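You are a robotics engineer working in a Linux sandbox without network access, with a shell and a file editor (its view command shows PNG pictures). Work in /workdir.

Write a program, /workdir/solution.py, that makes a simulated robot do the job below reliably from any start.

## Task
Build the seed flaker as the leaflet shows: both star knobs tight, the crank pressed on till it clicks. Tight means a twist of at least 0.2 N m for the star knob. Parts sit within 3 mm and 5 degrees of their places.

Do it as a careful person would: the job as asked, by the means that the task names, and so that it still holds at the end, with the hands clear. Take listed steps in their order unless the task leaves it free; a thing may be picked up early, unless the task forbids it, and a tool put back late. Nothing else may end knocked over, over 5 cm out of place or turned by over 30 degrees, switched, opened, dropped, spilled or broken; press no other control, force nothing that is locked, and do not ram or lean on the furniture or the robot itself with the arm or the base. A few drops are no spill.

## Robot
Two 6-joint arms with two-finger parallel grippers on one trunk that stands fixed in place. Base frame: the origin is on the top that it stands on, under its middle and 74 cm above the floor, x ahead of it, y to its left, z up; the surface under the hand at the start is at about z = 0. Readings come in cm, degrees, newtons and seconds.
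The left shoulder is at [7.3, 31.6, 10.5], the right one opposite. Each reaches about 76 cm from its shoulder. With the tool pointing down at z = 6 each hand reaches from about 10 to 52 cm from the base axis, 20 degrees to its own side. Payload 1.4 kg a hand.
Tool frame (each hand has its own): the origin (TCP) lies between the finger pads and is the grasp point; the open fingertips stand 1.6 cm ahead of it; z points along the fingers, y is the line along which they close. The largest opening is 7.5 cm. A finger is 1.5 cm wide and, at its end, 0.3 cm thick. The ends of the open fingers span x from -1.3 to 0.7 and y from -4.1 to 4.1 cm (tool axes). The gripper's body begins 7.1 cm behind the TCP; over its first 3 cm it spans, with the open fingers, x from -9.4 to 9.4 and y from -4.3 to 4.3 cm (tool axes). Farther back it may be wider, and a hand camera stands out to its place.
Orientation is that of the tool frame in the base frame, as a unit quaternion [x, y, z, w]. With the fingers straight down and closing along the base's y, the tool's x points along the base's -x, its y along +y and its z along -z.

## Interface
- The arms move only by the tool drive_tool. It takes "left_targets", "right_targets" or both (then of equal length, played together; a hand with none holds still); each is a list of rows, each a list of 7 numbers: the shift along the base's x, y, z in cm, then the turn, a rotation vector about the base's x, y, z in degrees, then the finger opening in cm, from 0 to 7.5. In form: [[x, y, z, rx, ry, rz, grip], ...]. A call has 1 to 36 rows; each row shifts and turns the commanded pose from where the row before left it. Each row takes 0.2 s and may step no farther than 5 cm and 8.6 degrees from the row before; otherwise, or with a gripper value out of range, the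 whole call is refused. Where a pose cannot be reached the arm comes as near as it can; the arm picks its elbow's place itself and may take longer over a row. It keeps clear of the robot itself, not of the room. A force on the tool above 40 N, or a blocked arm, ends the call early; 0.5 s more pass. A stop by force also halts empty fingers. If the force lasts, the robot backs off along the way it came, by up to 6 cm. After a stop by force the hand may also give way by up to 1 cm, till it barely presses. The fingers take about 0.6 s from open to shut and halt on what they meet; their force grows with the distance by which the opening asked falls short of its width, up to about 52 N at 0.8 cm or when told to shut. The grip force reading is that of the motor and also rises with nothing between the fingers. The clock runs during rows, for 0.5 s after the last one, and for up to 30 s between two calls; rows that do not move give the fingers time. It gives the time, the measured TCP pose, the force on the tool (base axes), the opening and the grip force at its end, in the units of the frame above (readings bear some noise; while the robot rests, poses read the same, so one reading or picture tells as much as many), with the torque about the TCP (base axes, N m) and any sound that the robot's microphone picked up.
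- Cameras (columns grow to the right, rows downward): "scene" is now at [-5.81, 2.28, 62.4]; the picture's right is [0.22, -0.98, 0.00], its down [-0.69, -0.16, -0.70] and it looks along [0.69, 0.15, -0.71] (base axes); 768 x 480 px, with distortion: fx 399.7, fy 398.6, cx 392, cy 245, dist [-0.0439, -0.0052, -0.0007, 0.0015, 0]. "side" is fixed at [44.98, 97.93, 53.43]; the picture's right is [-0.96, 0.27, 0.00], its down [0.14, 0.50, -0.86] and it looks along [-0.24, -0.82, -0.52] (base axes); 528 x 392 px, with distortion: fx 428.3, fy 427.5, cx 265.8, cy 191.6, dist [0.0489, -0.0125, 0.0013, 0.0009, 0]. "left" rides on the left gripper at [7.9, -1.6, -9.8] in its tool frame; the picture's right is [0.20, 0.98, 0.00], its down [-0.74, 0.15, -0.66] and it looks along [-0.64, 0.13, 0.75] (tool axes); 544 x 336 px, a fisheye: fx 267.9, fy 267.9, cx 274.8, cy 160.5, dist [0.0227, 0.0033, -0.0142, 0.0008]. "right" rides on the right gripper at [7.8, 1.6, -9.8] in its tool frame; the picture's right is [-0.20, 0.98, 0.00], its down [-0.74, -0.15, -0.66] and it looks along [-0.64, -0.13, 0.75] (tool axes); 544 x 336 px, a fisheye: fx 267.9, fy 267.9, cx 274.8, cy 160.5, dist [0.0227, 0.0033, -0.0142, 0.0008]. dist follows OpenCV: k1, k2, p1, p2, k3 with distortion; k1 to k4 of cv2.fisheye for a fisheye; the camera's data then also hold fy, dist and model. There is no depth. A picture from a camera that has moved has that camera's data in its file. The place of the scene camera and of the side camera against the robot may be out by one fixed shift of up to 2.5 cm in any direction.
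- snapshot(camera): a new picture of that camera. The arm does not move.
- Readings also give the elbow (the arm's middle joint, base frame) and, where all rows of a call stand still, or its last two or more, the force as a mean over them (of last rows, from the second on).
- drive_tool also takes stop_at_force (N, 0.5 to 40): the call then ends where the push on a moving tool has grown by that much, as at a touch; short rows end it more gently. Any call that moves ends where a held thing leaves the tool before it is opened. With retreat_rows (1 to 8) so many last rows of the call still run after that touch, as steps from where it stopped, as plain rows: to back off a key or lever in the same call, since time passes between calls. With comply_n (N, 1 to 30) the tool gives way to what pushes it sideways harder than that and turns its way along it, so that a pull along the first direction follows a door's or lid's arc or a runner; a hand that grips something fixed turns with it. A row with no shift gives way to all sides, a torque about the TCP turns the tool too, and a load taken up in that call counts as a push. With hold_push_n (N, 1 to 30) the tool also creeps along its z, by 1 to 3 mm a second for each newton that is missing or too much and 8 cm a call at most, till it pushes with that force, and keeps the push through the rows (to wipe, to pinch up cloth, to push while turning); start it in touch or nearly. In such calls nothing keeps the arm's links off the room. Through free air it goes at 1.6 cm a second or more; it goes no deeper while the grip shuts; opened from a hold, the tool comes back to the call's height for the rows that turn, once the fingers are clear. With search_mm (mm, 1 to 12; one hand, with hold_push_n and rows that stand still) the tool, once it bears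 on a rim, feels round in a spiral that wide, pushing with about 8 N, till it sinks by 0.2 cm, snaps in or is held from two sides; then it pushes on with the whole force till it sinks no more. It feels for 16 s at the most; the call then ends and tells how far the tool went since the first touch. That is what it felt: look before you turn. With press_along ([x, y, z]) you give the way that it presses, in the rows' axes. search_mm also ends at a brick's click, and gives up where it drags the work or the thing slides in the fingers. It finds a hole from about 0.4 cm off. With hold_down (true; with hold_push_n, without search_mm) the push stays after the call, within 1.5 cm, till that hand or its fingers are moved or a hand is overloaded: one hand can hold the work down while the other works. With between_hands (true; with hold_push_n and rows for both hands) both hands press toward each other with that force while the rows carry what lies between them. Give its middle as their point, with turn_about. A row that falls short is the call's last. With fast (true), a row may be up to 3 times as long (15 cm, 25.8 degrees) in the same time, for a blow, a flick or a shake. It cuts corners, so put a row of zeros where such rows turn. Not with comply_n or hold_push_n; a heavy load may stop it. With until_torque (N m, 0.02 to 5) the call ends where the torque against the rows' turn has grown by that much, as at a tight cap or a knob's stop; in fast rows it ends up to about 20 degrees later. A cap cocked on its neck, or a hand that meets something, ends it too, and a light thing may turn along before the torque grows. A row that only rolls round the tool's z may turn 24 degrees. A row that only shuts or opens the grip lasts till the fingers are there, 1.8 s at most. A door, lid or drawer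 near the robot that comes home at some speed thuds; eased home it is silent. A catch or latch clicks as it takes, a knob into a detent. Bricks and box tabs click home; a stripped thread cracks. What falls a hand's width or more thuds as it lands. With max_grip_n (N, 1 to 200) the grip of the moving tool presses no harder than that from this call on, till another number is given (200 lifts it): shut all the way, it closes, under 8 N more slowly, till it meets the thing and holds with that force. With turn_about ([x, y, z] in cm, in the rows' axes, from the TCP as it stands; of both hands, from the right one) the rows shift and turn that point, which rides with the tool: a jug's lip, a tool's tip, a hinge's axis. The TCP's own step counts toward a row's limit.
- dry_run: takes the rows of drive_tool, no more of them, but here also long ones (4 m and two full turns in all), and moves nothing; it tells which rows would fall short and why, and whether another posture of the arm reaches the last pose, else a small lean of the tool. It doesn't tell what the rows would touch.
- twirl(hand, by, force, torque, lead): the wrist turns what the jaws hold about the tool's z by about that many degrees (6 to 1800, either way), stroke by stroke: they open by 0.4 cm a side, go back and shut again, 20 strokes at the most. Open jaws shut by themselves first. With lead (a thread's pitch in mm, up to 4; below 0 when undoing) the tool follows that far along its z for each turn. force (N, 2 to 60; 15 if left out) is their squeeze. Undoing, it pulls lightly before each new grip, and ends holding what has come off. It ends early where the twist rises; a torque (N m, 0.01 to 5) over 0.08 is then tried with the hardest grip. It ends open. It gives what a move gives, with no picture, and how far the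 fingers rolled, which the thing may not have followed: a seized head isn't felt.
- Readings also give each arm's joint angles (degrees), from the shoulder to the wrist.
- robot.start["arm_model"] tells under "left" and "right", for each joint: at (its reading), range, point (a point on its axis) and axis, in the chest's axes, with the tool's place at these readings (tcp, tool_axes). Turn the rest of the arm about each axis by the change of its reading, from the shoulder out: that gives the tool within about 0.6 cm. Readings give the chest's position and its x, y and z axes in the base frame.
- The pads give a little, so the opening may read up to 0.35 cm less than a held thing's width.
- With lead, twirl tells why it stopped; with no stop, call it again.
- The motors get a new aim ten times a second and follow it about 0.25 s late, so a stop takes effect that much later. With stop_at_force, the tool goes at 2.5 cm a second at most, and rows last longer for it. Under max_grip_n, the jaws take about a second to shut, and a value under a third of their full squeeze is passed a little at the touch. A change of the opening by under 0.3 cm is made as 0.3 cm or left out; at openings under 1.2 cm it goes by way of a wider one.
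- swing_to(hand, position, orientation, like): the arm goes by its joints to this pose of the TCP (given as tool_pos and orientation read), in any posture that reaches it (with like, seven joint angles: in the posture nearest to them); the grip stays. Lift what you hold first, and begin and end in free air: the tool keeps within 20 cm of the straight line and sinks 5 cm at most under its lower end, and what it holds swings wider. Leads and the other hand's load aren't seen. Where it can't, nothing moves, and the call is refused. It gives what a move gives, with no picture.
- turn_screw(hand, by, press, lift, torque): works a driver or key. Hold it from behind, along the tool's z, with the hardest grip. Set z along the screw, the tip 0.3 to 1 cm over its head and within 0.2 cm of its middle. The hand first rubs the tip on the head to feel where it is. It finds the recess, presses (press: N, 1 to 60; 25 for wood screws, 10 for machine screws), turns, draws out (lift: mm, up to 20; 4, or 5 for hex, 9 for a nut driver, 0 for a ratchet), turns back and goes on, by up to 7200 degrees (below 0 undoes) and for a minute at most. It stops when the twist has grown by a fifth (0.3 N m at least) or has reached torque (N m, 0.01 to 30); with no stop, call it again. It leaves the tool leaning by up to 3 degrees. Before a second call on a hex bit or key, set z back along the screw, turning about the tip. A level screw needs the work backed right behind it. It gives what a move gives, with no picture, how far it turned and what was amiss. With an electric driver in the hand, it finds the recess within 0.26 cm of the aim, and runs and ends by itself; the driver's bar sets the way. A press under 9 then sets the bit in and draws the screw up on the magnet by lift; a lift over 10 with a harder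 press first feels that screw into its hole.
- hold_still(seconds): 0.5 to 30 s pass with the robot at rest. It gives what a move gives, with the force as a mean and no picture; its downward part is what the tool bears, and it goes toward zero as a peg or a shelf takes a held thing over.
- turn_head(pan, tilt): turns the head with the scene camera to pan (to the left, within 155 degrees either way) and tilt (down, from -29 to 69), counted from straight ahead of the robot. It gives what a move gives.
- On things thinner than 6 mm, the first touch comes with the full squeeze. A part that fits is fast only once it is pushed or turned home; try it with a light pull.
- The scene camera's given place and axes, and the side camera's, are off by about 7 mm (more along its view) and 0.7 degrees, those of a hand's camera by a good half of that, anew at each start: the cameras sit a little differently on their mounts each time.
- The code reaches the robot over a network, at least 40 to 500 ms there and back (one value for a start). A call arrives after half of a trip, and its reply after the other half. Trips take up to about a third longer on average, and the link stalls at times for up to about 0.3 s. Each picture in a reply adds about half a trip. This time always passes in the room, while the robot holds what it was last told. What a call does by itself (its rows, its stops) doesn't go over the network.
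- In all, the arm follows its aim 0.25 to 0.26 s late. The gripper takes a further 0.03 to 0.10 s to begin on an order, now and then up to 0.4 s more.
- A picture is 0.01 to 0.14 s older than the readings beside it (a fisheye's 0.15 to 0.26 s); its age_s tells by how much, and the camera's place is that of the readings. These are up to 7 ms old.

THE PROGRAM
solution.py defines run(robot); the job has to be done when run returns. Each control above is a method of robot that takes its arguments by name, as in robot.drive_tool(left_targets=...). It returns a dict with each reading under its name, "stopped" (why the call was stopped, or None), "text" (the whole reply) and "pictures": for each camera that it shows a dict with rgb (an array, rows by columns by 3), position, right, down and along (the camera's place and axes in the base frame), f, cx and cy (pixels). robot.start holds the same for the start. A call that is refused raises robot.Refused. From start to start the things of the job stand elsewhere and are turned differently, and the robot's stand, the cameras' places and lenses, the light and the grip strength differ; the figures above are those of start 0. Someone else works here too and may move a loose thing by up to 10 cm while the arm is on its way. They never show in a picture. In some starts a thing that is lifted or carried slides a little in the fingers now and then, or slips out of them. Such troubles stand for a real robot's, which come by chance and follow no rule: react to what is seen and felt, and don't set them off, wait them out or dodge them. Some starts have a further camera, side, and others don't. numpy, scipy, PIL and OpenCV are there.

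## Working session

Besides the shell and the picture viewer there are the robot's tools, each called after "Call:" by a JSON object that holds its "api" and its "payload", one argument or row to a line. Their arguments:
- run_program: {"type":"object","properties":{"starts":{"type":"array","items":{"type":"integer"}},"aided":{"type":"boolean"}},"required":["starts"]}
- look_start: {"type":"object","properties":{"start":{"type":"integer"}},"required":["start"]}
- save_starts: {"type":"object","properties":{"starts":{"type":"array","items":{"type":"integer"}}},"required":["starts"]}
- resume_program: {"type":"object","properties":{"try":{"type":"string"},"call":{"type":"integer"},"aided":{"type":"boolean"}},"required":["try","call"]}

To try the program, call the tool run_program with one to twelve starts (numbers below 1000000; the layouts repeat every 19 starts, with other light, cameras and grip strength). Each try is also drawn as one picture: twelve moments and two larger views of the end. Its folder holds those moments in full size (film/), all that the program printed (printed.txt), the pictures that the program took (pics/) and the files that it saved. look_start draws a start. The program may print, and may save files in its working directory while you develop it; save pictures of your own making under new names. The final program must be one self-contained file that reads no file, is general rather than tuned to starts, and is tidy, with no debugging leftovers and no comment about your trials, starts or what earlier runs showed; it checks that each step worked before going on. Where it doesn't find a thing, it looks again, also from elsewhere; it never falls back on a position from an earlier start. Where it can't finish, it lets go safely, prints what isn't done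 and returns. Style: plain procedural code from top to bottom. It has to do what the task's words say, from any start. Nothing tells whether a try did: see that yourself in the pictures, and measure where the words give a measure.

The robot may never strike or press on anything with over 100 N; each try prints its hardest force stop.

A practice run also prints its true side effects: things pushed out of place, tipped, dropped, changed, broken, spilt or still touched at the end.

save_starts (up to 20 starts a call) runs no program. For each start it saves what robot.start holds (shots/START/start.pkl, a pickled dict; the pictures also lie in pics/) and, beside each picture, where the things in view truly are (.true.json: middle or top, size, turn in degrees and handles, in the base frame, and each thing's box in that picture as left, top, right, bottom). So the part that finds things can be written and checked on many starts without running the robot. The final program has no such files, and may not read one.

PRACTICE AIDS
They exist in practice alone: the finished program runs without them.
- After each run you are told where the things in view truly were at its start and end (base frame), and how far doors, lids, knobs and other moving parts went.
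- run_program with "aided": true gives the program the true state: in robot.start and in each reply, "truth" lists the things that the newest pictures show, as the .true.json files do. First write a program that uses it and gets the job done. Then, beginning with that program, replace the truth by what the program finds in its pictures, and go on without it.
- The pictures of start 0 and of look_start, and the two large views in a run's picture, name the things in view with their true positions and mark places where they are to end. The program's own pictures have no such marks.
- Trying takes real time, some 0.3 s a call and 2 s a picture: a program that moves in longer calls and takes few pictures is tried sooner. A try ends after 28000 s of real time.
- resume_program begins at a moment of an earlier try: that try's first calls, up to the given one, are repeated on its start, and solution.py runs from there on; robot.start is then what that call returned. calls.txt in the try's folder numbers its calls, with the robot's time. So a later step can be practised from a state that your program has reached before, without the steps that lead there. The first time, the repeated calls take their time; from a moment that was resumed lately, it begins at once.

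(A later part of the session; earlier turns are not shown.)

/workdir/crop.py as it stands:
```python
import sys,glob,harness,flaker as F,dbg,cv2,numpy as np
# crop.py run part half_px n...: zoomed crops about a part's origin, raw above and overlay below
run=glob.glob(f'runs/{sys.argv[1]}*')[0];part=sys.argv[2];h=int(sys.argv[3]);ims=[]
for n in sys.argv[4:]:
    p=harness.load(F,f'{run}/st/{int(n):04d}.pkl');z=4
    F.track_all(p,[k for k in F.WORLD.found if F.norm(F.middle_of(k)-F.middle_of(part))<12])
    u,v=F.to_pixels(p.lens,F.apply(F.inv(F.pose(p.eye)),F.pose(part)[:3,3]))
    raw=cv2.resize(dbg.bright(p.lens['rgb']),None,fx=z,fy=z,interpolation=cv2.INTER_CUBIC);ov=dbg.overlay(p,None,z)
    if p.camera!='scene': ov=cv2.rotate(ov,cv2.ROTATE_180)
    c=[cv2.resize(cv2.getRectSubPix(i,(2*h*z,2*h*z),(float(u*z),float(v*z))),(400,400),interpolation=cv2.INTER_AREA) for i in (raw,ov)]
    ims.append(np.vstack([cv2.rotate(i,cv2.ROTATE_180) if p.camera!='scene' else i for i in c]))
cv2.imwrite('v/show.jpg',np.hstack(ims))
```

```bash
cd /workdir; sed -n 112,222p src/40_vision.py; cat src/70_places.py
```

```text
def edge_maps(picture, reach):
    """For each direction of the normal, how clear an edge runs within about reach pixels."""
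    if "edges" not in picture.maps:
        root = np.sqrt(picture.image + 0.01)
        gx, gy = cv2.Sobel(root, -1, 1, 0, scale=0.25), cv2.Sobel(root, -1, 0, 1, scale=0.25)
        xx, xy, yy = (cv2.transform(a * b, np.ones((1, 3))) for a, b in ((gx, gx), (gx, gy), (gy, gy)))
        layers = []
        for k in range(DIRECTIONS):
            c, s = (float(x) for x in heading(180 * k / DIRECTIONS)[:2])
            across = xx * c * c + 2 * xy * c * s + yy * s * s
            strength = np.sqrt(np.abs(across))
            clear = np.maximum(strength - 1.5 * np.sqrt(np.abs(xx + yy - across)) - 0.012, 0)
            step = (round(s * 1.3), round(c * 1.3))
            crest = (strength >= np.roll(strength, step, (0, 1))) & (strength >= np.roll(strength, np.negative(step), (0, 1)))
            layers.append(crest * clear / (clear + 0.03))
        picture.maps["edges"] = layers
    reach = min((1, 2, 4, 8), key=lambda r: abs(np.log(r / reach)))
    if reach not in picture.maps:
        disc = cv2.getStructuringElement(cv2.MORPH_ELLIPSE, (2 * int(reach * 0.8 + 0.5) + 1,) * 2)
        maps = np.array([cv2.GaussianBlur(cv2.dilate(m, disc), (0, 0), reach * 0.6) for m in picture.maps["edges"]])
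        maps[:, [0, -1]] = maps[:, :, [0, -1]] = 0.2
        picture.maps[reach] = maps
    return picture.maps[reach]


def layer_of(normals):
    return np.round(np.arctan2(normals[..., 1], normals[..., 0]) / np.pi * DIRECTIONS).astype(int) % DIRECTIONS


def gripper_bodies(T, width):
    return [(FINGERS[s], T @ at(y=s * width / 2)) for s in (-1, 1)] + [(PALM, T)]


def link_balls(hand, q):
    """Balls that cover the arm up to the gripper: rows of middle and radius."""
    arm = WORLD.arms[hand]
    _, points, axes = chain(arm, q + arm.errors[:6])
    path = [points[0] - 2 * UP] + [points[1] + (points[2] - points[1]) * s for s in (0, 0.25, 0.5, 0.75, 1)]
    path += [points[2] + (points[3] - points[2]) * s for s in (0.25, 0.5, 0.75, 1)]
    path += [points[4] - 6 * axes[4] * arm.axes[4, 0], points[4], points[5]]
    return np.c_[np.array(path), [6, 6, 5, 4.5, 5, 6, 6.5, 5.5, 5, 5, 5, 4.5, 4.5]]


def robot_screens(camera, angles=None):
    """What of the robot may hide things from that camera: bodies with how much to grow them, and balls."""
    own, bodies, balls = [], [], [np.zeros((0, 4))]
    for hand in HANDS:
        q = (angles or {}).get(hand, WORLD.arms[hand].q)
        gripper = gripper_bodies(true_tool(hand, q), WORLD.arms[hand].width)
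        if hand == camera:
            own = [(shape, T, 0.07) for shape, T in gripper[:2]]
        else:
            bodies += [(shape, T, 0.15) for shape, T in gripper]
            balls.append(link_balls(hand, q))
    return own, bodies, np.vstack(balls)


def part_screens(skip=()):
    return [(shape_of(name), pose(name), -0.03) for name in sorted(WORLD.found) if name not in skip]


def screens(picture, name=None):
    """All that may hide that part in the picture."""
    own, bodies, balls = picture.robot
    change = pose(picture.eye) @ inv(picture.taken_from)
    return [(shape, change @ T, grow) for shape, T, grow in own] + bodies + part_screens([name]), balls


def unhidden(points, eye, covers):
    """Which of the points, in the base frame, can be seen from eye."""
    bodies, balls = covers
    rays = points - eye
    lengths = norm(rays, axis=1)
    rays = rays / lengths[:, None]
    middles = np.vstack([balls[:, :3]] + [apply(T, shape["middle"]) for shape, T, _ in bodies]) - eye
    radii = np.r_[balls[:, 3], [shape["radius"] + 0.2 for shape, _, _ in bodies]][:, None]
    along = np.clip(middles @ rays.T, 0, lengths)
    crossed = (middles ** 2).sum(1)[:, None] - 2 * along * (middles @ rays.T) + along ** 2 < radii ** 2
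    free = ~crossed[:len(balls)].any(0)
    for near, (shape, T, grow) in zip(crossed[len(balls):], bodies):
        near = near & free
        if near.any():
            back = inv(T)
            free[near] = ~behind(shape, apply(back, points[near]), apply(back, eye), grow)
    return free


def edges_in_sight(lens, camera_pose, shape, T, covers):
    eye = apply(inv(T), camera_pose[:3, 3])
    edges = outline(shape, eye)
    edges = edges[in_view(lens, to_pixels(lens, apply(inv(camera_pose) @ T, edges[:, :3])))]
    edges = edges[~behind(shape, edges[:, :3], eye, -0.03)]
    return edges[unhidden(apply(T, edges[:, :3]), camera_pose[:3, 3], covers)]


def projected(lens, T, edges):
    """Pixels, normals and weights of edge points, and how the pixels move with a twist of the shape."""
    R, points = T[:3, :3], edges[:, :3]
    q = apply(T, points)
    uvs = to_pixels(lens, q + np.vstack([np.zeros(3), R.T * 0.01])[:, None])
    shift = (uvs[1:] - uvs[0]).transpose(1, 2, 0) / 0.01
    moves = np.concatenate([shift, np.cross(points[:, None], shift) * RAD], 2)
    along = np.einsum("nij,nj->ni", shift, edges[:, 3:6])
    scale = norm(along, axis=1) + 1e-9
    normals = along[:, ::-1] * (-1, 1) / scale[:, None]
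    return uvs[0], normals, np.minimum(scale * 0.05, 3 * edges[:, 6]), moves


def edge_offsets(picture, uv, normals, slack):
    """How far along each normal the nearest clear edge lies, and how clear it is."""
    reach = max(2.5, round(2.5 * slack)) + 1
# ----------------------------------------------------------------------------- grasps and places

def pinches(point, azimuth, width, spare, tilts, best=20):
    """Grasps from above whose pads meet at point; spare is how much wider the fingers open for them."""
    return [SimpleNamespace(T=tool_at(point, azimuth + turn, tilt) @ at(z=-1), width=width, spare=spare,
                            cost=abs(tilt - best) / 10) for turn, tilt in product((0, 180), tilts)]


def all_round(grasps, turns):
    return [SimpleNamespace(**{**vars(grasp), "T": at(yaw=turn) @ grasp.T}) for grasp, turn in product(grasps, turns)]


CLOCK = range(0, 360, 30)
STROKE, THREAD, TIGHT = 110, 0.1, 0.34
GRASPS = {"foot": pinches((0, 0, 2.05), 90, 6.48, 1.0, (10, 20), 10),
          "side": pinches((0, 0, 9.6), 90, 1.4, 2.2, (0, 10, 20, 30), 10),
          "long": pinches((0, 0, 0.2), 0, 3.18, 1.6, (10, 20, 30)),
          "short": pinches((0, 0, 0.2), 0, 3.18, 1.6, (10, 20, 30)),
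          "block": pinches((0, 0, 2.35), 90, 2.06, 1.6, (0, 10, 20, 30), 10),
          "panel": pinches((0, 0, 4.7), 0, 0.4, 2.2, (10, 20, 30, 40)),
          "top": all_round(pinches((3.3, 0, 0.7), 90, 3.8, 1.2, (10, 20, 30))
                           + pinches((0, 3.1, 0.7), 0, 3.4, 1.2, (10, 20, 30)), (0, 180)),
          "knob": all_round(pinches((0, 0, 1.0), 0, 2.55, 2.0, (10, 16), 10), CLOCK[:6]),
          "crank": pinches((1.8, 2.8, 0.3), 90, 0.49, 1.6, (0, 15, 30)),
          "drawer": pinches((0, 2.3, 2.6), 90, 6.4, 1.1, (35, 45), 40),
          "hopper": all_round(pinches((0, 3.4, 6.3), 0, 0.3, 2.2, (10, 20, 30, 40)), CLOCK),
          "lid": all_round(pinches((0, 0, 2.4), 0, 1.82, 2.2, (10, 20, 30, 40)), CLOCK[:6])}


def place(seats, holders, feelers, entry, slack=0.04, hover=0.25, way=UP, spare=1.0, short=0.0, bite=0.3):
    """Where a part belongs.

    seats: its equally good poses in the foot's frame. holders: the parts that take it.
    feelers: its points that have to go in first, and slack: how far aside they may be.
    It comes in against way, goes in from entry on, waits hover before that and is let go short of its seat,
    by opening the fingers by spare.
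    """
    return SimpleNamespace(seats=seats, holders=holders, feelers=np.array(feelers, float), entry=entry, slack=slack,
                           hover=hover, way=np.array(way, float), spare=spare, short=short, bite=bite)


def turns_of(seat, turns=(0, 180)):
    return [seat @ at(yaw=turn) for turn in turns]


def places_of_parts():
    sides, axle, middle = ["side 1", "side 2"], [(-SIDE_X, 0, 0), (SIDE_X, 0, 0)], [(0, 0, 0)]
    rear = [seat for lean in (0, 15) for seat in turns_of(at(0, NOTCH_Y, AXLE_HEIGHT) @ turned(x=lean))]
    front = [at(0, -NOTCH_Y, AXLE_HEIGHT) @ turned(x=lean) for lean in (25, 32)]
    places = {"short roller": place(rear, sides, axle, 3.92, 0.07, 1.4),
              "long roller": place(front, sides, axle, 3.92, 0.07, 1.4, spare=0.45, short=0.75),
              "top": place(turns_of(at(z=SIDE_TOP)), sides, axle, STUD_TIP - SIDE_TOP, 0.06, spare=0.8),
              "crank": place([at(6.5, -NOTCH_Y, AXLE_HEIGHT) @ turned(x=-turn) for turn in range(0, 181, 30)],
                             ["long roller"], middle, 1.5, way=(1, 0, 0)),
              "drawer": place([at(0, -4.8, FOOT_TOP)], sides, corners((-3.2, 3.2), [9.58], [0]), 9.58, 0.07, 0.4,
                              (0, -1, 0), 0.8, 4.2),
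              "hopper": place(turns_of(at(z=SIDE_TOP), CLOCK), ["top"], middle, 1.0, 0.06),
              "lid": place(turns_of(at(z=SIDE_TOP + 7 - 0.69), CLOCK), ["hopper"], middle, 0.69, 0.06)}
    for i, s in ((1, -1), (2, 1)):
        side = f"side {i}"
        places[side] = place([at(s * SIDE_X, 0, SLOT_FLOOR, 90 + 90 * s)], ["foot"],
                             corners((-0.7, 0.7), (-4.8, 4.8), [0]), FOOT_TOP - SLOT_FLOOR)
        places[f"panel {i}"] = place(turns_of(at(0, -s * GROOVE_Y, 6.5)), sides, corners((-3.7, 3.7), [0], [0]), 6.0)
        places[f"knob {i}"] = place(turns_of(at(s * SIDE_X, 0, PLATE_TOP), CLOCK), [side], middle, STUD_TIP - PLATE_TOP, bite=-0.3)
        for j, y in ((i, NOTCH_Y), (i + 2, -NOTCH_Y)):
            places[f"block {j}"] = place(turns_of(at(s * SIDE_X, y, SIDE_TOP - 3)), [side],
                                         corners((-0.7, 0.7), (-0.5, 0.5), [0]), 3.0, spare=0.8)
    return places


PLACES = places_of_parts()


def seat_pose(name, seat):
    """Where that seat truly is, by the poses of the parts that make it up."""
    holders, points = PLACES[name].holders, apply(seat, PLACES[name].feelers)
    nearest = [min(holders, key=lambda holder: norm(WORLD.seats[holder][:3, 3] - point)) for point in points]
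    mates = np.array([apply(relative(holder, "foot") @ inv(WORLD.seats[holder]), point)
                      for holder, point in zip(nearest, points)])
    arms = (points - points.mean(0)) * (1, 1, 0)
    yaw = np.cross(arms, mates - points)[:, 2].sum() / ((arms ** 2).sum() + 1e-6) / RAD
    return pose("foot") @ at(*mates.mean(0), yaw) @ frame(-points.mean(0)) @ seat


def outward(name, distance):
    """The shift that draws a part so far out of its seat."""
    return frame(pose("foot")[:3, :3] @ PLACES[name].way * distance)


def retreat(tool, distance):
    """The shift that draws open fingers off a part, as steeply upward as they allow."""
    way = UP - tool[2, 1] * tool[:3, 1]
    return frame(way / norm(way) * distance) if tool[2, 2] < -0.5 else frame(-tool[:3, 2] * distance)


def ease(hand, tools):
    """How comfortable the least comfortable of these tool poses is for the arm; below zero if it won't do."""
    worst = 9
    for tool in tools:
        q = motors_for(hand, tool)
        if joint_margin(hand, q) < 3:
            return -1
        worst = min(worst, min(joint_margin(hand, q), 15) / 5 + min(q[2], 60) / 20 - norm(tool[:2, 3] - WORLD.arms[hand].points[0, :2]) / 15 + 5)
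    return worst


def carries(name, start, goals, hands=HANDS):
    """The ways, best first, in which a hand can take a part from start to one of the goals.

    A goal is the poses that the part goes through there, the one where it is let go first.
    """
    options, spare = [], PLACES[name].spare
    for hand, grasp in product(hands, GRASPS[kind_of(name)]):
        tool = start @ grasp.T
        taking = ease(hand, [tool, at(z=5) @ tool]) if tool[2, 2] < -0.4 else -1
        for i, goal in enumerate(goals if taking > 0 else ()):
            tools = [T @ grasp.T for T in goal]
            putting = ease(hand, tools + [retreat(tools[0], 3) @ tools[0]]) if tools[0][2, 2] < 0.1 else -1
            if putting > 0:
                options.append((grasp.cost - 0.5 * taking - putting, hand, grasp, i))
    arounds, clear = {hand: surroundings(hand, [name], []) for hand in hands}, {}
    for _, hand, grasp, i in sorted(options, key=lambda option: option[0]):
        if (hand, id(grasp)) not in clear:
            clear[hand, id(grasp)] = clearance(hand, motors_for(hand, start @ grasp.T), arounds[hand], grasp.width + grasp.spare) > 0.15
        if clear[hand, id(grasp)] and all(
                clearance(hand, motors_for(hand, T @ grasp.T), arounds[hand], grasp.width + min(spare, grasp.spare)) > 0.02
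                for T in goals[i]):
            yield hand, grasp, i


def seat_goals(name):
    spot = PLACES[name]
    goals = [[outward(name, out) @ seat_pose(name, seat) for out in (spot.short, spot.entry + 1.5)]
             for seat in spot.seats]
    return [goal + [goal[0] @ at(yaw=-STROKE)] for goal in goals] if kind_of(name) == "knob" else goals
```

```bash
cd /workdir; cat src/80_handling.py src/85_foot.py src/86_knob.py src/87_crank.py src/90_job.py; cat solution.py harness.py
```

```text
# ---------------------------------------------------------------------------------------- handling

def must(stopped, doing):
    if stopped:
        raise Trouble(f"the arm was stopped while {doing}: {stopped}")


def glance(hand, names):
    picture = take(hand)
    track_fingers(picture)
    return track_all(picture, names)


def move_to(hand, tool):
    """Settles the tool at a pose, by a planned way unless it is close by."""
    goal = motors_for(hand, tool)
    if joint_margin(hand, goal) < 0.3:
        raise Trouble(f"the {hand} arm can't reach")
    if sweep(hand, WORLD.arms[hand].q, goal) < 2.5:
        settle(hand, goal)
    else:
        travel(hand, goal, exact=True)


def go_straight(hand, tool, step=0.8, **options):
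    """Moves the tool along a line and eases it in; tells why it stopped, or None."""
    path = [WORLD.arms[hand].q] + straight(hand, pose(hand), tool, step)
    return play(hand, path[1:-1] + [path[-1] + (path[-2] - path[-1]) * share for share in (0.5, 0.2, 0.06, 0, 0)], **options)


def pick(hand, name, grasp):
    """Closes the hand on the part."""
    arm, shape = WORLD.arms[hand], shape_of(name)
    arm.grip = min(7.5, grasp.width + grasp.spare + 1.5)
    height = apply(pose(name), shape["points"])[:, 2].max() - (pose(name) @ grasp.T)[2, 3] + 2.8
    for _ in range(4):
        move_to(hand, at(z=height) @ pose(name) @ grasp.T)
        if not glance(hand, [name])[name]:
            WORLD.found.discard(name)
            raise Trouble(f"the {name} isn't where it was")
        error = twist_of(inv(at(z=height) @ pose(name) @ grasp.T) @ pose(hand))
        log("over", name, error)
        if norm(error / (0.4, 0.2, 0.4, 3, 3, 2)) < 1:
            break
    arm.grip = min(7.5, grasp.width + grasp.spare)
    must(go_straight(hand, pose(name) @ grasp.T), f"reaching for the {name}")
    error = twist_of(inv(pose(name) @ grasp.T) @ pose(hand))
    width = set_grip(hand, 0)
    log("at", name, error, width)
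    if not grasp.width - 0.6 < width < grasp.width + 0.4:
        raise Trouble(f"the fingers didn't close well on the {name}")
    pads = pose(hand) @ at(z=1)
    hand_over(name, hand)
    loosen(name, (0.1, 0.3, 0.1, 2, 1.5, 2.5), pads)
    across = adjoint(inv(grasp.T @ at(z=1)))
    learn(name, hand, inv(grasp.T), across.T @ np.diag([0, 150, 0, 2, 0, 2.0]) @ across)
    arm.holds, arm.grasp, arm.empty_lag = name, grasp, arm.lag


def lift(hand, name, grasp):
    pick(hand, name, grasp)
    must(shift(hand, 3.2 * UP), f"lifting the {name}")


def let_go(hand, name, parent, spare):
    arm = WORLD.arms[hand]
    set_grip(hand, arm.width + spare + 0.15)
    hand_over(name, parent)
    arm.holds = None
    loosen(name, (0.08, 0.08, 0.1, 1, 1, 1))
    path = straight(hand, pose(hand), retreat(pose(hand), 3.2) @ pose(hand), 0.7)
    must(play(hand, path), f"leaving the {name}")
    arm.lag = arm.empty_lag


def set_down(hand, name, spot):
    """Stands the part on the top at that pose."""
    move_to(hand, at(z=1.5) @ spot @ inv(relative(name, hand)))
    glance(hand, [name])
    move_to(hand, at(z=0.8) @ spot @ inv(relative(name, hand)))
    must(go_straight(hand, at(z=-0.4) @ spot @ inv(relative(name, hand))), f"setting down the {name}")
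    log("set down", name, twist_of(inv(spot) @ pose(name)))
    rest = at(*(pose(name) @ inv(spot) @ level(spot))[:2, 3], spot[2, 3], yaw_of(pose(name) @ inv(spot))) @ frame(turn=spot[:3, :3])
    let_go(hand, name, None, 1.5)
    set_node(name, None, rest, RESTING + SLIDING * 0.25, level(rest))


def free_spots(name):
    """Poses in which the part could stand free on the top or in a tray, those between the arms first."""
    shape, rest = shape_of(name), shape_of(name)["rests"][-1]
    radius = norm(apply(rest, shape["points"])[:, :2] - apply(rest, shape["middle"])[:2], axis=1).max()
    rim = np.array([heading(angle) for angle in CLOCK]) * (radius + 1)
    points = corners(np.arange(14, 44, 2), np.arange(-30, 50, 2), [0])
    for point in sorted(points, key=lambda point: norm(point[:2] - (22, 0))):
        floors = floor_under(np.vstack([point + rim, point + rim * 0.5]))
        if (np.ptp(floors) == 0 and all(norm(rack[:2] - point[:2]) > radius + 4.5 for rack in WORLD.racks)
                and all(distance_to(shape_of(part), apply(inv(pose(part)), [point + UP * 1.5]))[0] > radius + 2.5
                        for part in WORLD.found - {name})):
            yield [at(*point[:2], floors[0], yaw) @ rest @ frame(-shape["middle"] * (1, 1, 0))
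                   for yaw in (range(0, 360, 45) if shape["period"] else [0])]


def fetch(name, goals):
    """Takes the part so that it can go to one of the goals, after changing grip on the top if need be."""
    for _ in range(3):
        twins = [part for part in sorted(WORLD.found - set(WORLD.seats)) if kind_of(part) == kind_of(name)]
        for twin in sorted(twins, key=lambda part: norm(middle_of(part) - middle_of("foot"))):
            WORLD.nodes[name], WORLD.nodes[twin] = WORLD.nodes[twin], WORLD.nodes[name]
            for hand, grasp, i in carries(name, pose(name), goals):
                lift(hand, name, grasp)
                return hand, i
            WORLD.nodes[name], WORLD.nodes[twin] = WORLD.nodes[twin], WORLD.nodes[name]
        for spots, _ in zip(free_spots(name), range(12)):
            spots = [spot for spot in spots if any(carries(name, spot, goals))]
            way = next(carries(name, pose(name), [[spot, at(z=3) @ spot] for spot in spots]), None)
            if way:
                lift(way[0], name, way[1])
                set_down(way[0], name, spots[way[2]])
                break
        else:
            break
    raise Trouble(f"no hand can bring the {name} to its place")


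def watch(hand, name, seat, aside):
    """Moves the other hand to where its camera sees the held part and its place."""
    spot, observer = PLACES[name], other(hand)
    hold, shape = inv(relative(name, hand)), shape_of(name)
    stages = [motors_for(hand, outward(name, out) @ seat_pose(name, seat) @ hold) for out in (spot.short, spot.entry + 1.5)]
    mouth = apply(outward(name, spot.entry) @ seat_pose(name, seat), spot.feelers)
    groups = []
    for part in [name] + spot.holders:
        points = apply(pose(part), shape_of(part)["edges"][:, :3])
        groups.append(points[np.argsort(norm(points[:, None] - mouth, axis=2).min(1))[:80:2]])
    _, bodies, balls = robot_screens(observer)
    covers = bodies + part_screens(), balls
    q = viewpoint(observer, groups, surroundings(observer, other_at=[WORLD.arms[hand].q] + [q for q in stages if q is not None]),
                  aside, (22, 37), covers, 200)
    if q is not None and norm(q - WORLD.arms[observer].q) > 1:
        WORLD.arms[observer].grip = 7.5
        travel(observer, q)
    aside.append(pose(observer + " eye")[:3, 3])


def site_parts(name):
    return {"foot", *PLACES[name].holders, name} | ({"side 1", "side 2", "top"} & set(WORLD.seats))


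def entry_stroke(hand, name, seat):
    """The motor angles at which the held part just meets its place, and the turn of one joint per cm of going in."""
    spot = PLACES[name]
    target = outward(name, spot.entry) @ seat_pose(name, seat)
    q = motors_for(hand, target @ inv(relative(name, hand)))
    if q is None:
        raise Trouble(f"the {hand} arm can't reach")
    _, points, axes = chain(WORLD.arms[hand], q + WORLD.arms[hand].errors[:6])
    speeds = np.cross(axes, apply(target, spot.feelers.mean(0)) - points)[:4] * RAD
    inward = speeds @ outward(name, -1)[:3, 3]
    joint = np.argmax(np.abs(inward) / norm(speeds, axis=1) + 0.1 * np.abs(inward))
    return q, np.eye(6)[joint] / inward[joint]


def offsets(hand, name, seat, q):
    """How far the feelers would be out of the seat at these motor angles, and how far aside."""
    spot, back = PLACES[name], inv(pose("foot"))
    errors = (apply(back @ true_tool(hand, q) @ relative(name, hand), spot.feelers)
              - apply(back @ seat_pose(name, seat), spot.feelers))
    out = errors @ spot.way
    return out.mean(), errors - out[:, None] * spot.way


def line_up(hand, name, seat):
    """Settles just before the place until one stroke would take the part in; gives that stroke.

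    The joints that pitch and those that swing settle anew only while their share of the error is too large.
    """
    spot, arm, moving = PLACES[name], WORLD.arms[hand], np.ones(6)
    for attempt in range(9):
        q, stroke = entry_stroke(hand, name, seat)
        settle(hand, q - stroke * spot.hover, moving=moving)
        if attempt == 0:
            for camera in HANDS:
                log(glance(camera, site_parts(name)))
            q, stroke = entry_stroke(hand, name, seat)
        out = offsets(hand, name, seat, arm.q)[0] - spot.entry
        entry = arm.q + stroke * out
        errors = [np.abs(offsets(hand, name, seat, np.where(group, entry, q))[1]).max() for group in (1, PITCH, 1 - PITCH)]
        log("line", name, "%.2f" % out, offsets(hand, name, seat, entry)[1].mean(0) * 10, np.multiply(errors, 10), moving)
        limit = spot.slack * (0.9 + 0.08 * attempt)
        if errors[0] < limit:
            break
        bad = np.array(errors[1:]) >= min(0.75 * limit, max(errors[1:]))
        moving = np.where(PITCH, bad[0] or out < 0.08, bad[1])
    return stroke * (out + 0.7)


def enter(hand, name, seat):
    """Brings the held part to its place and starts it in."""
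    spot, arm, aside = PLACES[name], WORLD.arms[hand], []
    move_to(hand, outward(name, spot.entry + 1.5) @ seat_pose(name, seat) @ inv(relative(name, hand)))
    log(glance(hand, site_parts(name)))
    for attempt in range(6):
        watch(hand, name, seat, aside)
        log(glance(other(hand), site_parts(name)))
        if attempt == 0:
            watch(hand, name, seat, aside)
        stroke = line_up(hand, name, seat)
        start = arm.planned.copy()
        must(play(hand, [start + stroke * share for share in (0.2, 0.4, 0.6, 0.8, 1, 1)]), f"putting in the {name}")
        out, across = offsets(hand, name, seat, arm.q)
        log("entered", name, "%.2f" % (spot.entry - out), across.mean(0) * 10, np.sqrt(np.diag(doubt(name, spot.holders[0]))) * 10)
        if spot.entry - out > spot.bite:
            return
        log(glance(other(hand), site_parts(name)))
        must(shift(hand, outward(name, 1.2)[:3, 3]), f"lifting the {name}")
        loosen(name, (0.04, 0.04, 0.04, 0.5, 0.5, 0.5))
    raise Trouble(f"the {name} doesn't go in")


def finish(hand, name, seat):
    """Lets go of the part in its seat and checks it there."""
    spot = PLACES[name]
    let_go(hand, name, "foot", spot.spare)
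    set_node(name, "foot", inv(pose("foot")) @ seat_pose(name, seat), (0.05, 0.05, 0.03, 0.3, 0.3, 0.5))
    WORLD.seats[name] = seat
    loosen("foot", SLIDING * 0.03)
    for camera in HANDS:
        log(glance(camera, site_parts(name)))
    log("seated", name, twist_of(inv(seat) @ relative(name, "foot")))


def put(hand, name, seat):
    """Puts the held part into its seat and lets go."""
    spot, arm = PLACES[name], WORLD.arms[hand]
    enter(hand, name, seat)
    goal = outward(name, spot.short or -0.4) @ seat_pose(name, seat) @ inv(relative(name, hand))
    must(go_straight(hand, goal, 0.5), f"putting in the {name}")
    out, across = offsets(hand, name, seat, arm.q)
    log("home", name, "%.2f" % out, across.mean(0) * 10)
    finish(hand, name, seat)
# ---------------------------------------------------------------------------- the steps of their own

def site_pose():
    """Where the foot is to stand: near the right tray, and well within the reach of the left arm."""
    base = WORLD.arms["left"].points[0] * (1, 1, 0)
    for angle in range(-40, 20):
        site = at(*(base + 28 * heading(angle)), angle - 54)
        if not floor_under(apply(site, corners(np.linspace(-10.5, 10.5, 8), np.linspace(-9, 9, 8), [0]))).any():
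            return site
    raise Trouble("there is no room between the trays")


def slides(site):
    """The ways in which the left hand can slide the foot towards the site, by way of the middle of the gap."""
    now = at(*pose("foot")[:2, 3], 0, yaw_of(pose("foot")))
    lane = corners([site[0, 3]], np.arange(-10, 60.0), [0])
    left, right = WORLD.trays
    lane = lane[(floor_under(lane) == 0) & (lane[:, 1] < left.T[1, 3]) & (lane[:, 1] > right.T[1, 3])].mean(0)
    miss, around = wrapped(yaw_of(site) - yaw_of(now)), surroundings("left", ["foot"], [])
    for short in range(0, 180, 30):
        for turn, grasp in product((miss, miss - 360 * np.sign(miss)), GRASPS["foot"]):
            turn -= np.sign(turn) * short
            stops = [at(*lane, yaw_of(now) + turn * share) for share in np.linspace(0, 1, 5)] if abs(turn) > 15 else []
            stops = [now] + stops + ([] if short else [site])
            qs = [motors_for("left", stop @ grasp.T) for stop in stops]
            if (all(joint_margin("left", q) > 8 and clearance("left", q, around, 7.5) > 0.8 for q in qs)
                    and np.abs(np.diff(qs, axis=0)).max() < 100):
                yield grasp, stops[1:]


def slide_foot():
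    """The foot is too heavy to carry: the fingers hold it by its slots, take off some weight and slide it."""
    site = site_pose()
    for _ in range(4):
        if norm(twist_of(inv(site) @ pose("foot")) / (2.5, 2.5, 9, 9, 9, 8)) < 1:
            WORLD.seats["foot"] = at()
            return
        grasp, stops = next(slides(site), (None, None))
        if grasp is None:
            break
        pick("left", "foot", grasp)
        tools = [at(z=1.6) @ stop @ inv(relative("foot", "left")) for stop in [pose("foot")] + stops]
        for _ in range(3):
            path = [q for A, B in zip(tools, tools[1:]) for q in straight("left", A, B, 1.2)]
            must(play("left", path + path[-1:]), "sliding the foot")
            log("slid", twist_of(inv(stops[-1]) @ pose("foot")))
            miss = (stops[-1] - pose("foot"))[:3, 3] * (1, 1, 0)
            if norm(miss) < 1.2:
                break
            tools = [tools[-1], frame(miss * min(0.8, 2 / norm(miss))) @ tools[-1]]
        for _ in range(2):
            must(play("left", [WORLD.arms["left"].q] * 2), "sliding the foot")
        let_go("left", "foot", None, 1.0)
        set_node("foot", None, at(*pose("foot")[:2, 3], 0, yaw_of(pose("foot"))), RESTING + SLIDING * 0.3)
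        log(glance("left", ["foot"]))
    raise Trouble("the foot can't be brought into reach")
def swivel(hand, axis, hold, start, end, **options):
    """Turns the tool about the z of axis, from one angle to another; hold is the tool's pose at zero."""
    path = [motors_for(hand, axis @ at(yaw=angle) @ hold) for angle in np.linspace(start, end, int(abs(end - start) / 7) + 2)]
    if min(joint_margin(hand, q) for q in path) < -3:
        raise Trouble(f"the {hand} arm can't turn that far")
    return play(hand, path + path[-1:], **options)


def holds_fast(hand, pull):
    """Whether the held part stays behind when the tool is told to draw back by so much."""
    arm = WORLD.arms[hand]
    q, before = arm.q, pose(hand)[:3, 3]
    must(shift(hand, pull, 0.3), "trying a part")
    share = (pose(hand)[:3, 3] - before) @ pull / (pull @ pull)
    log("pull", share)
    if share < 0.45:
        must(play(hand, [q, q]), "trying a part")
    return share < 0.45


def start_thread(hand, name, seat):
    """Sets the held knob on its stud and turns it under a light push until the thread has caught."""
    caught = False
    for _ in range(7):
        if not caught:
            enter(hand, name, seat)
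            axis, hold = seat_pose(name, seat) @ at(z=0.25), inv(relative(name, hand))
        cocked = swivel(hand, axis, hold, 0, -STROKE, until_torque=0.35)
        if cocked:
            must(swivel(hand, axis, hold, yaw_of(inv(axis) @ pose(hand) @ inv(hold)), 10), "turning back")
        caught = holds_fast(hand, 0.8 * UP)
        if caught and not cocked:
            return
    raise Trouble(f"the {name} doesn't go on its stud")


def screw_on(hand, name, seat):
    """Runs the held knob down its stud, stroke by stroke, and tightens it to well over the twist asked for."""
    hold, height, idle = WORLD.arms[hand].grasp.T, 0.58, [0.05]
    start_thread(hand, name, seat)
    hand_over(name, "foot")
    for stroke in range(36):
        set_grip(hand, 3.6)
        axis = seat_pose(name, seat)
        must(swivel(hand, axis @ at(z=height), hold, yaw_of(inv(axis) @ pose(hand) @ inv(hold)), 0), "turning back")
        if stroke < 2 or stroke % 5 == 0:
            set_node(name, "foot", seat @ at(z=height), (0.1, 0.1, 0.12, 1, 1, 0))
            if not glance(hand, site_parts(name))[name]:
                raise Trouble(f"the {name} has left its stud")
            axis = seat_pose(name, seat)
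            height = max(0, (inv(axis) @ pose(name))[2, 3])
        if abs(set_grip(hand, 0) - 2.55) > 0.35:
            raise Trouble(f"the fingers didn't close well on the {name}")
        stopped = swivel(hand, axis @ at(z=height - 0.05), hold, 0, -STROKE, until_torque=0.25)
        height, twists = max(0, height - THREAD * STROKE / 360), [0]
        idle += [] if stopped else [WORLD.reply[hand + "_wrist_torque"][2]]
        log("stroke", stroke, "%.2f" % height, WORLD.reply[hand + "_wrist_torque"], stopped)
        for angle in np.arange(yaw_of(inv(axis) @ pose(hand) @ inv(hold)), -STROKE, -4) if stopped else ():
            must(swivel(hand, axis @ at(z=height), hold, angle, angle - 4), f"tightening the {name}")
            twists.append(WORLD.reply[hand + "_wrist_torque"][2] - np.median(idle))
            log("twist", "%.0f %.2f" % (angle, twists[-1]))
            if min(twists[-2:]) > TIGHT:
                return finish(hand, name, seat)
    raise Trouble(f"the {name} doesn't get tight")
def pressing(hand, q, point, force):
    """The motor angles to aim for so that the soft arm, held up at q, presses with that force at that point."""
    arm = WORLD.arms[hand]
    _, points, axes = chain(arm, q + arm.errors[:6])
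    return q + np.cross(axes, point - points) @ force / 100 / STIFFNESS
def fit(name):
    hand, i = fetch(name, seat_goals(name))
    {"knob": screw_on}.get(kind_of(name), put)(hand, name, PLACES[name].seats[i])
import sys;sys.path.insert(0,'/workdir')
import harness,flaker as F,dbg,time,pickle,traceback
from flaker import *
def run(robot):
    r=harness.attach(robot,F,resume='/workdir/runs/027_start0/ck_got.pkl')
    def go(*names):
        for n in names: fit(n);r.check(n)
    try:
        
        n='crank';h='left';seat=PLACES[n].seats[0];PLACES[n].bite=0.05;arm=WORLD.arms[h]
        enter(h,n,seat);r.check('on')
        for f in (0,2,4,6,8,10,12,14,16,19,22):
            out=offsets(h,n,seat,arm.q)[0]
            T=outward(n,out-.2)@seat_pose(n,seat)
            q=pressing(h,motors_for(h,T@inv(relative(n,h))),T[:3,3],outward(n,-f)[:3,3])
            st=play(h,[(q+arm.planned)/2,q,q,q]);log('push',f,'%.2f'%offsets(h,n,seat,arm.q)[0],offsets(h,n,seat,arm.q)[1],twist_of(inv(seat_pose(n,seat))@pose(n))[3:])
            if f in(4,10,16,22) or st: take(h);take('right')
            if st or 'heard' in WORLD.reply: break
        r.check('pushed')

    except Exception: print(traceback.format_exc().replace('  File "/workdir/flaker.py", ','')[-700:])
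"""Development wrapper: logs calls and pictures, keeps checkpoints."""
import sys,os,pickle,time,copy
sys.path.insert(0,'/workdir')
import numpy as np, cv2
np.set_printoptions(precision=2,suppress=True,linewidth=170)
class Spy:
    def __init__(s,robot,F,n0=0):
        s.r=robot;s.start=robot.start;s.Refused=robot.Refused;s.n=n0;s.F=F;s.log=open('log.txt','w');s.t0=time.time();s.tr=0;s.rec=[]
    def __getattr__(s,k):
        def f(**a):
            t=time.time();o=getattr(s.r,k)(**a);s.n+=1;s.tr+=time.time()-t
            if k=='drive_tool':
                W=s.F.WORLD;s.rec.append((s.n,{h:(s.F.joints_for(W.arms[h],W.arms[h].aim),s.F.joints_for(W.arms[h],s.F.read_tool(o,h)),W.arms[h].holds,o[h+'_wrist_force'],o[h+'_wrist_torque']) for h in('left','right') if h+'_targets' in a},sys._getframe(3).f_code.co_name));pickle.dump(s.rec,open('rec.pkl','wb'))
            if k=='dry_run': pass
            elif k=='snapshot':
                s.say('pic',a['camera'])
            else:
                hs=[h for h in('left','right') if h+'_targets' in a or a.get('hand')==h]
                s.say(k,{x:(len(y) if 'targets' in x else y) for x,y in a.items()},'t=%.0f'%o['time'],*[(o[h+'_tool_pos'],o[h+'_wrist_force'],o[h+'_grip_width']) for h in hs],o['stopped'] or '',
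                      {x:y for x,y in o.items() if not x.startswith(('left_','right_','chest','head')) and 'allow a turn' not in x and x not in('time','stopped','text','pictures','truth')} or '')
            return o
        return f
    def say(s,*a): print(s.n,*a,file=s.log,flush=True)
def state(F): return {k:v for k,v in vars(F.WORLD).items() if k not in('robot','reply')}
def attach(robot,F,resume=None,keep=True):
    n0=0
    if resume:
        n0,st=pickle.load(open(resume,'rb'))
    spy=Spy(robot,F,n0);os.makedirs('st',exist_ok=True)
    dev=F.developed
    def developed(camera,raw):
        p=dev(camera,raw);p.n=spy.n
        if keep: pickle.dump((camera,{**raw,'rgb':cv2.imencode('.png',raw['rgb'])[1]},state(F)),open('st/%04d.pkl'%spy.n,'wb'))
        return p
    F.developed=developed
    me=F.measure
    def measure(p,name,slip=0):
        f=me(p,name,slip)
        if f is not None and sys._getframe(1).f_code.co_name=='track':
            spy.say('   ',name,'wide' if np.ndim(slip) else '','q%.2f c%.2f s%.0f a%.0f'%(f.quality,f.colour,f.surprise,f.amount),'' if f.good else 'BAD')
        return f
    F.measure=measure
    def check(tag):
        pickle.dump((spy.n,state(F)),open('ck_%s.pkl'%tag.replace(' ','_'),'wb'));spy.say('CHECK',tag)
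    spy.check=check;F.log=spy.say
    if resume:
        vars(F.WORLD).update(st,robot=spy)
    return spy
def load(F,fn):
    camera,raw,st=pickle.load(open(fn,'rb'));raw['rgb']=cv2.imdecode(raw['rgb'],1);vars(F.WORLD).update(st)
    return F.developed(camera,raw)
```

```bash
cd /workdir; python3 crop.py 028 crank 65 587 592 597 601; grep -A2 -n push runs/028_start0/log.txt | cut -c1-250 | head -60
```

```text
75:602 CHECK pushed
```

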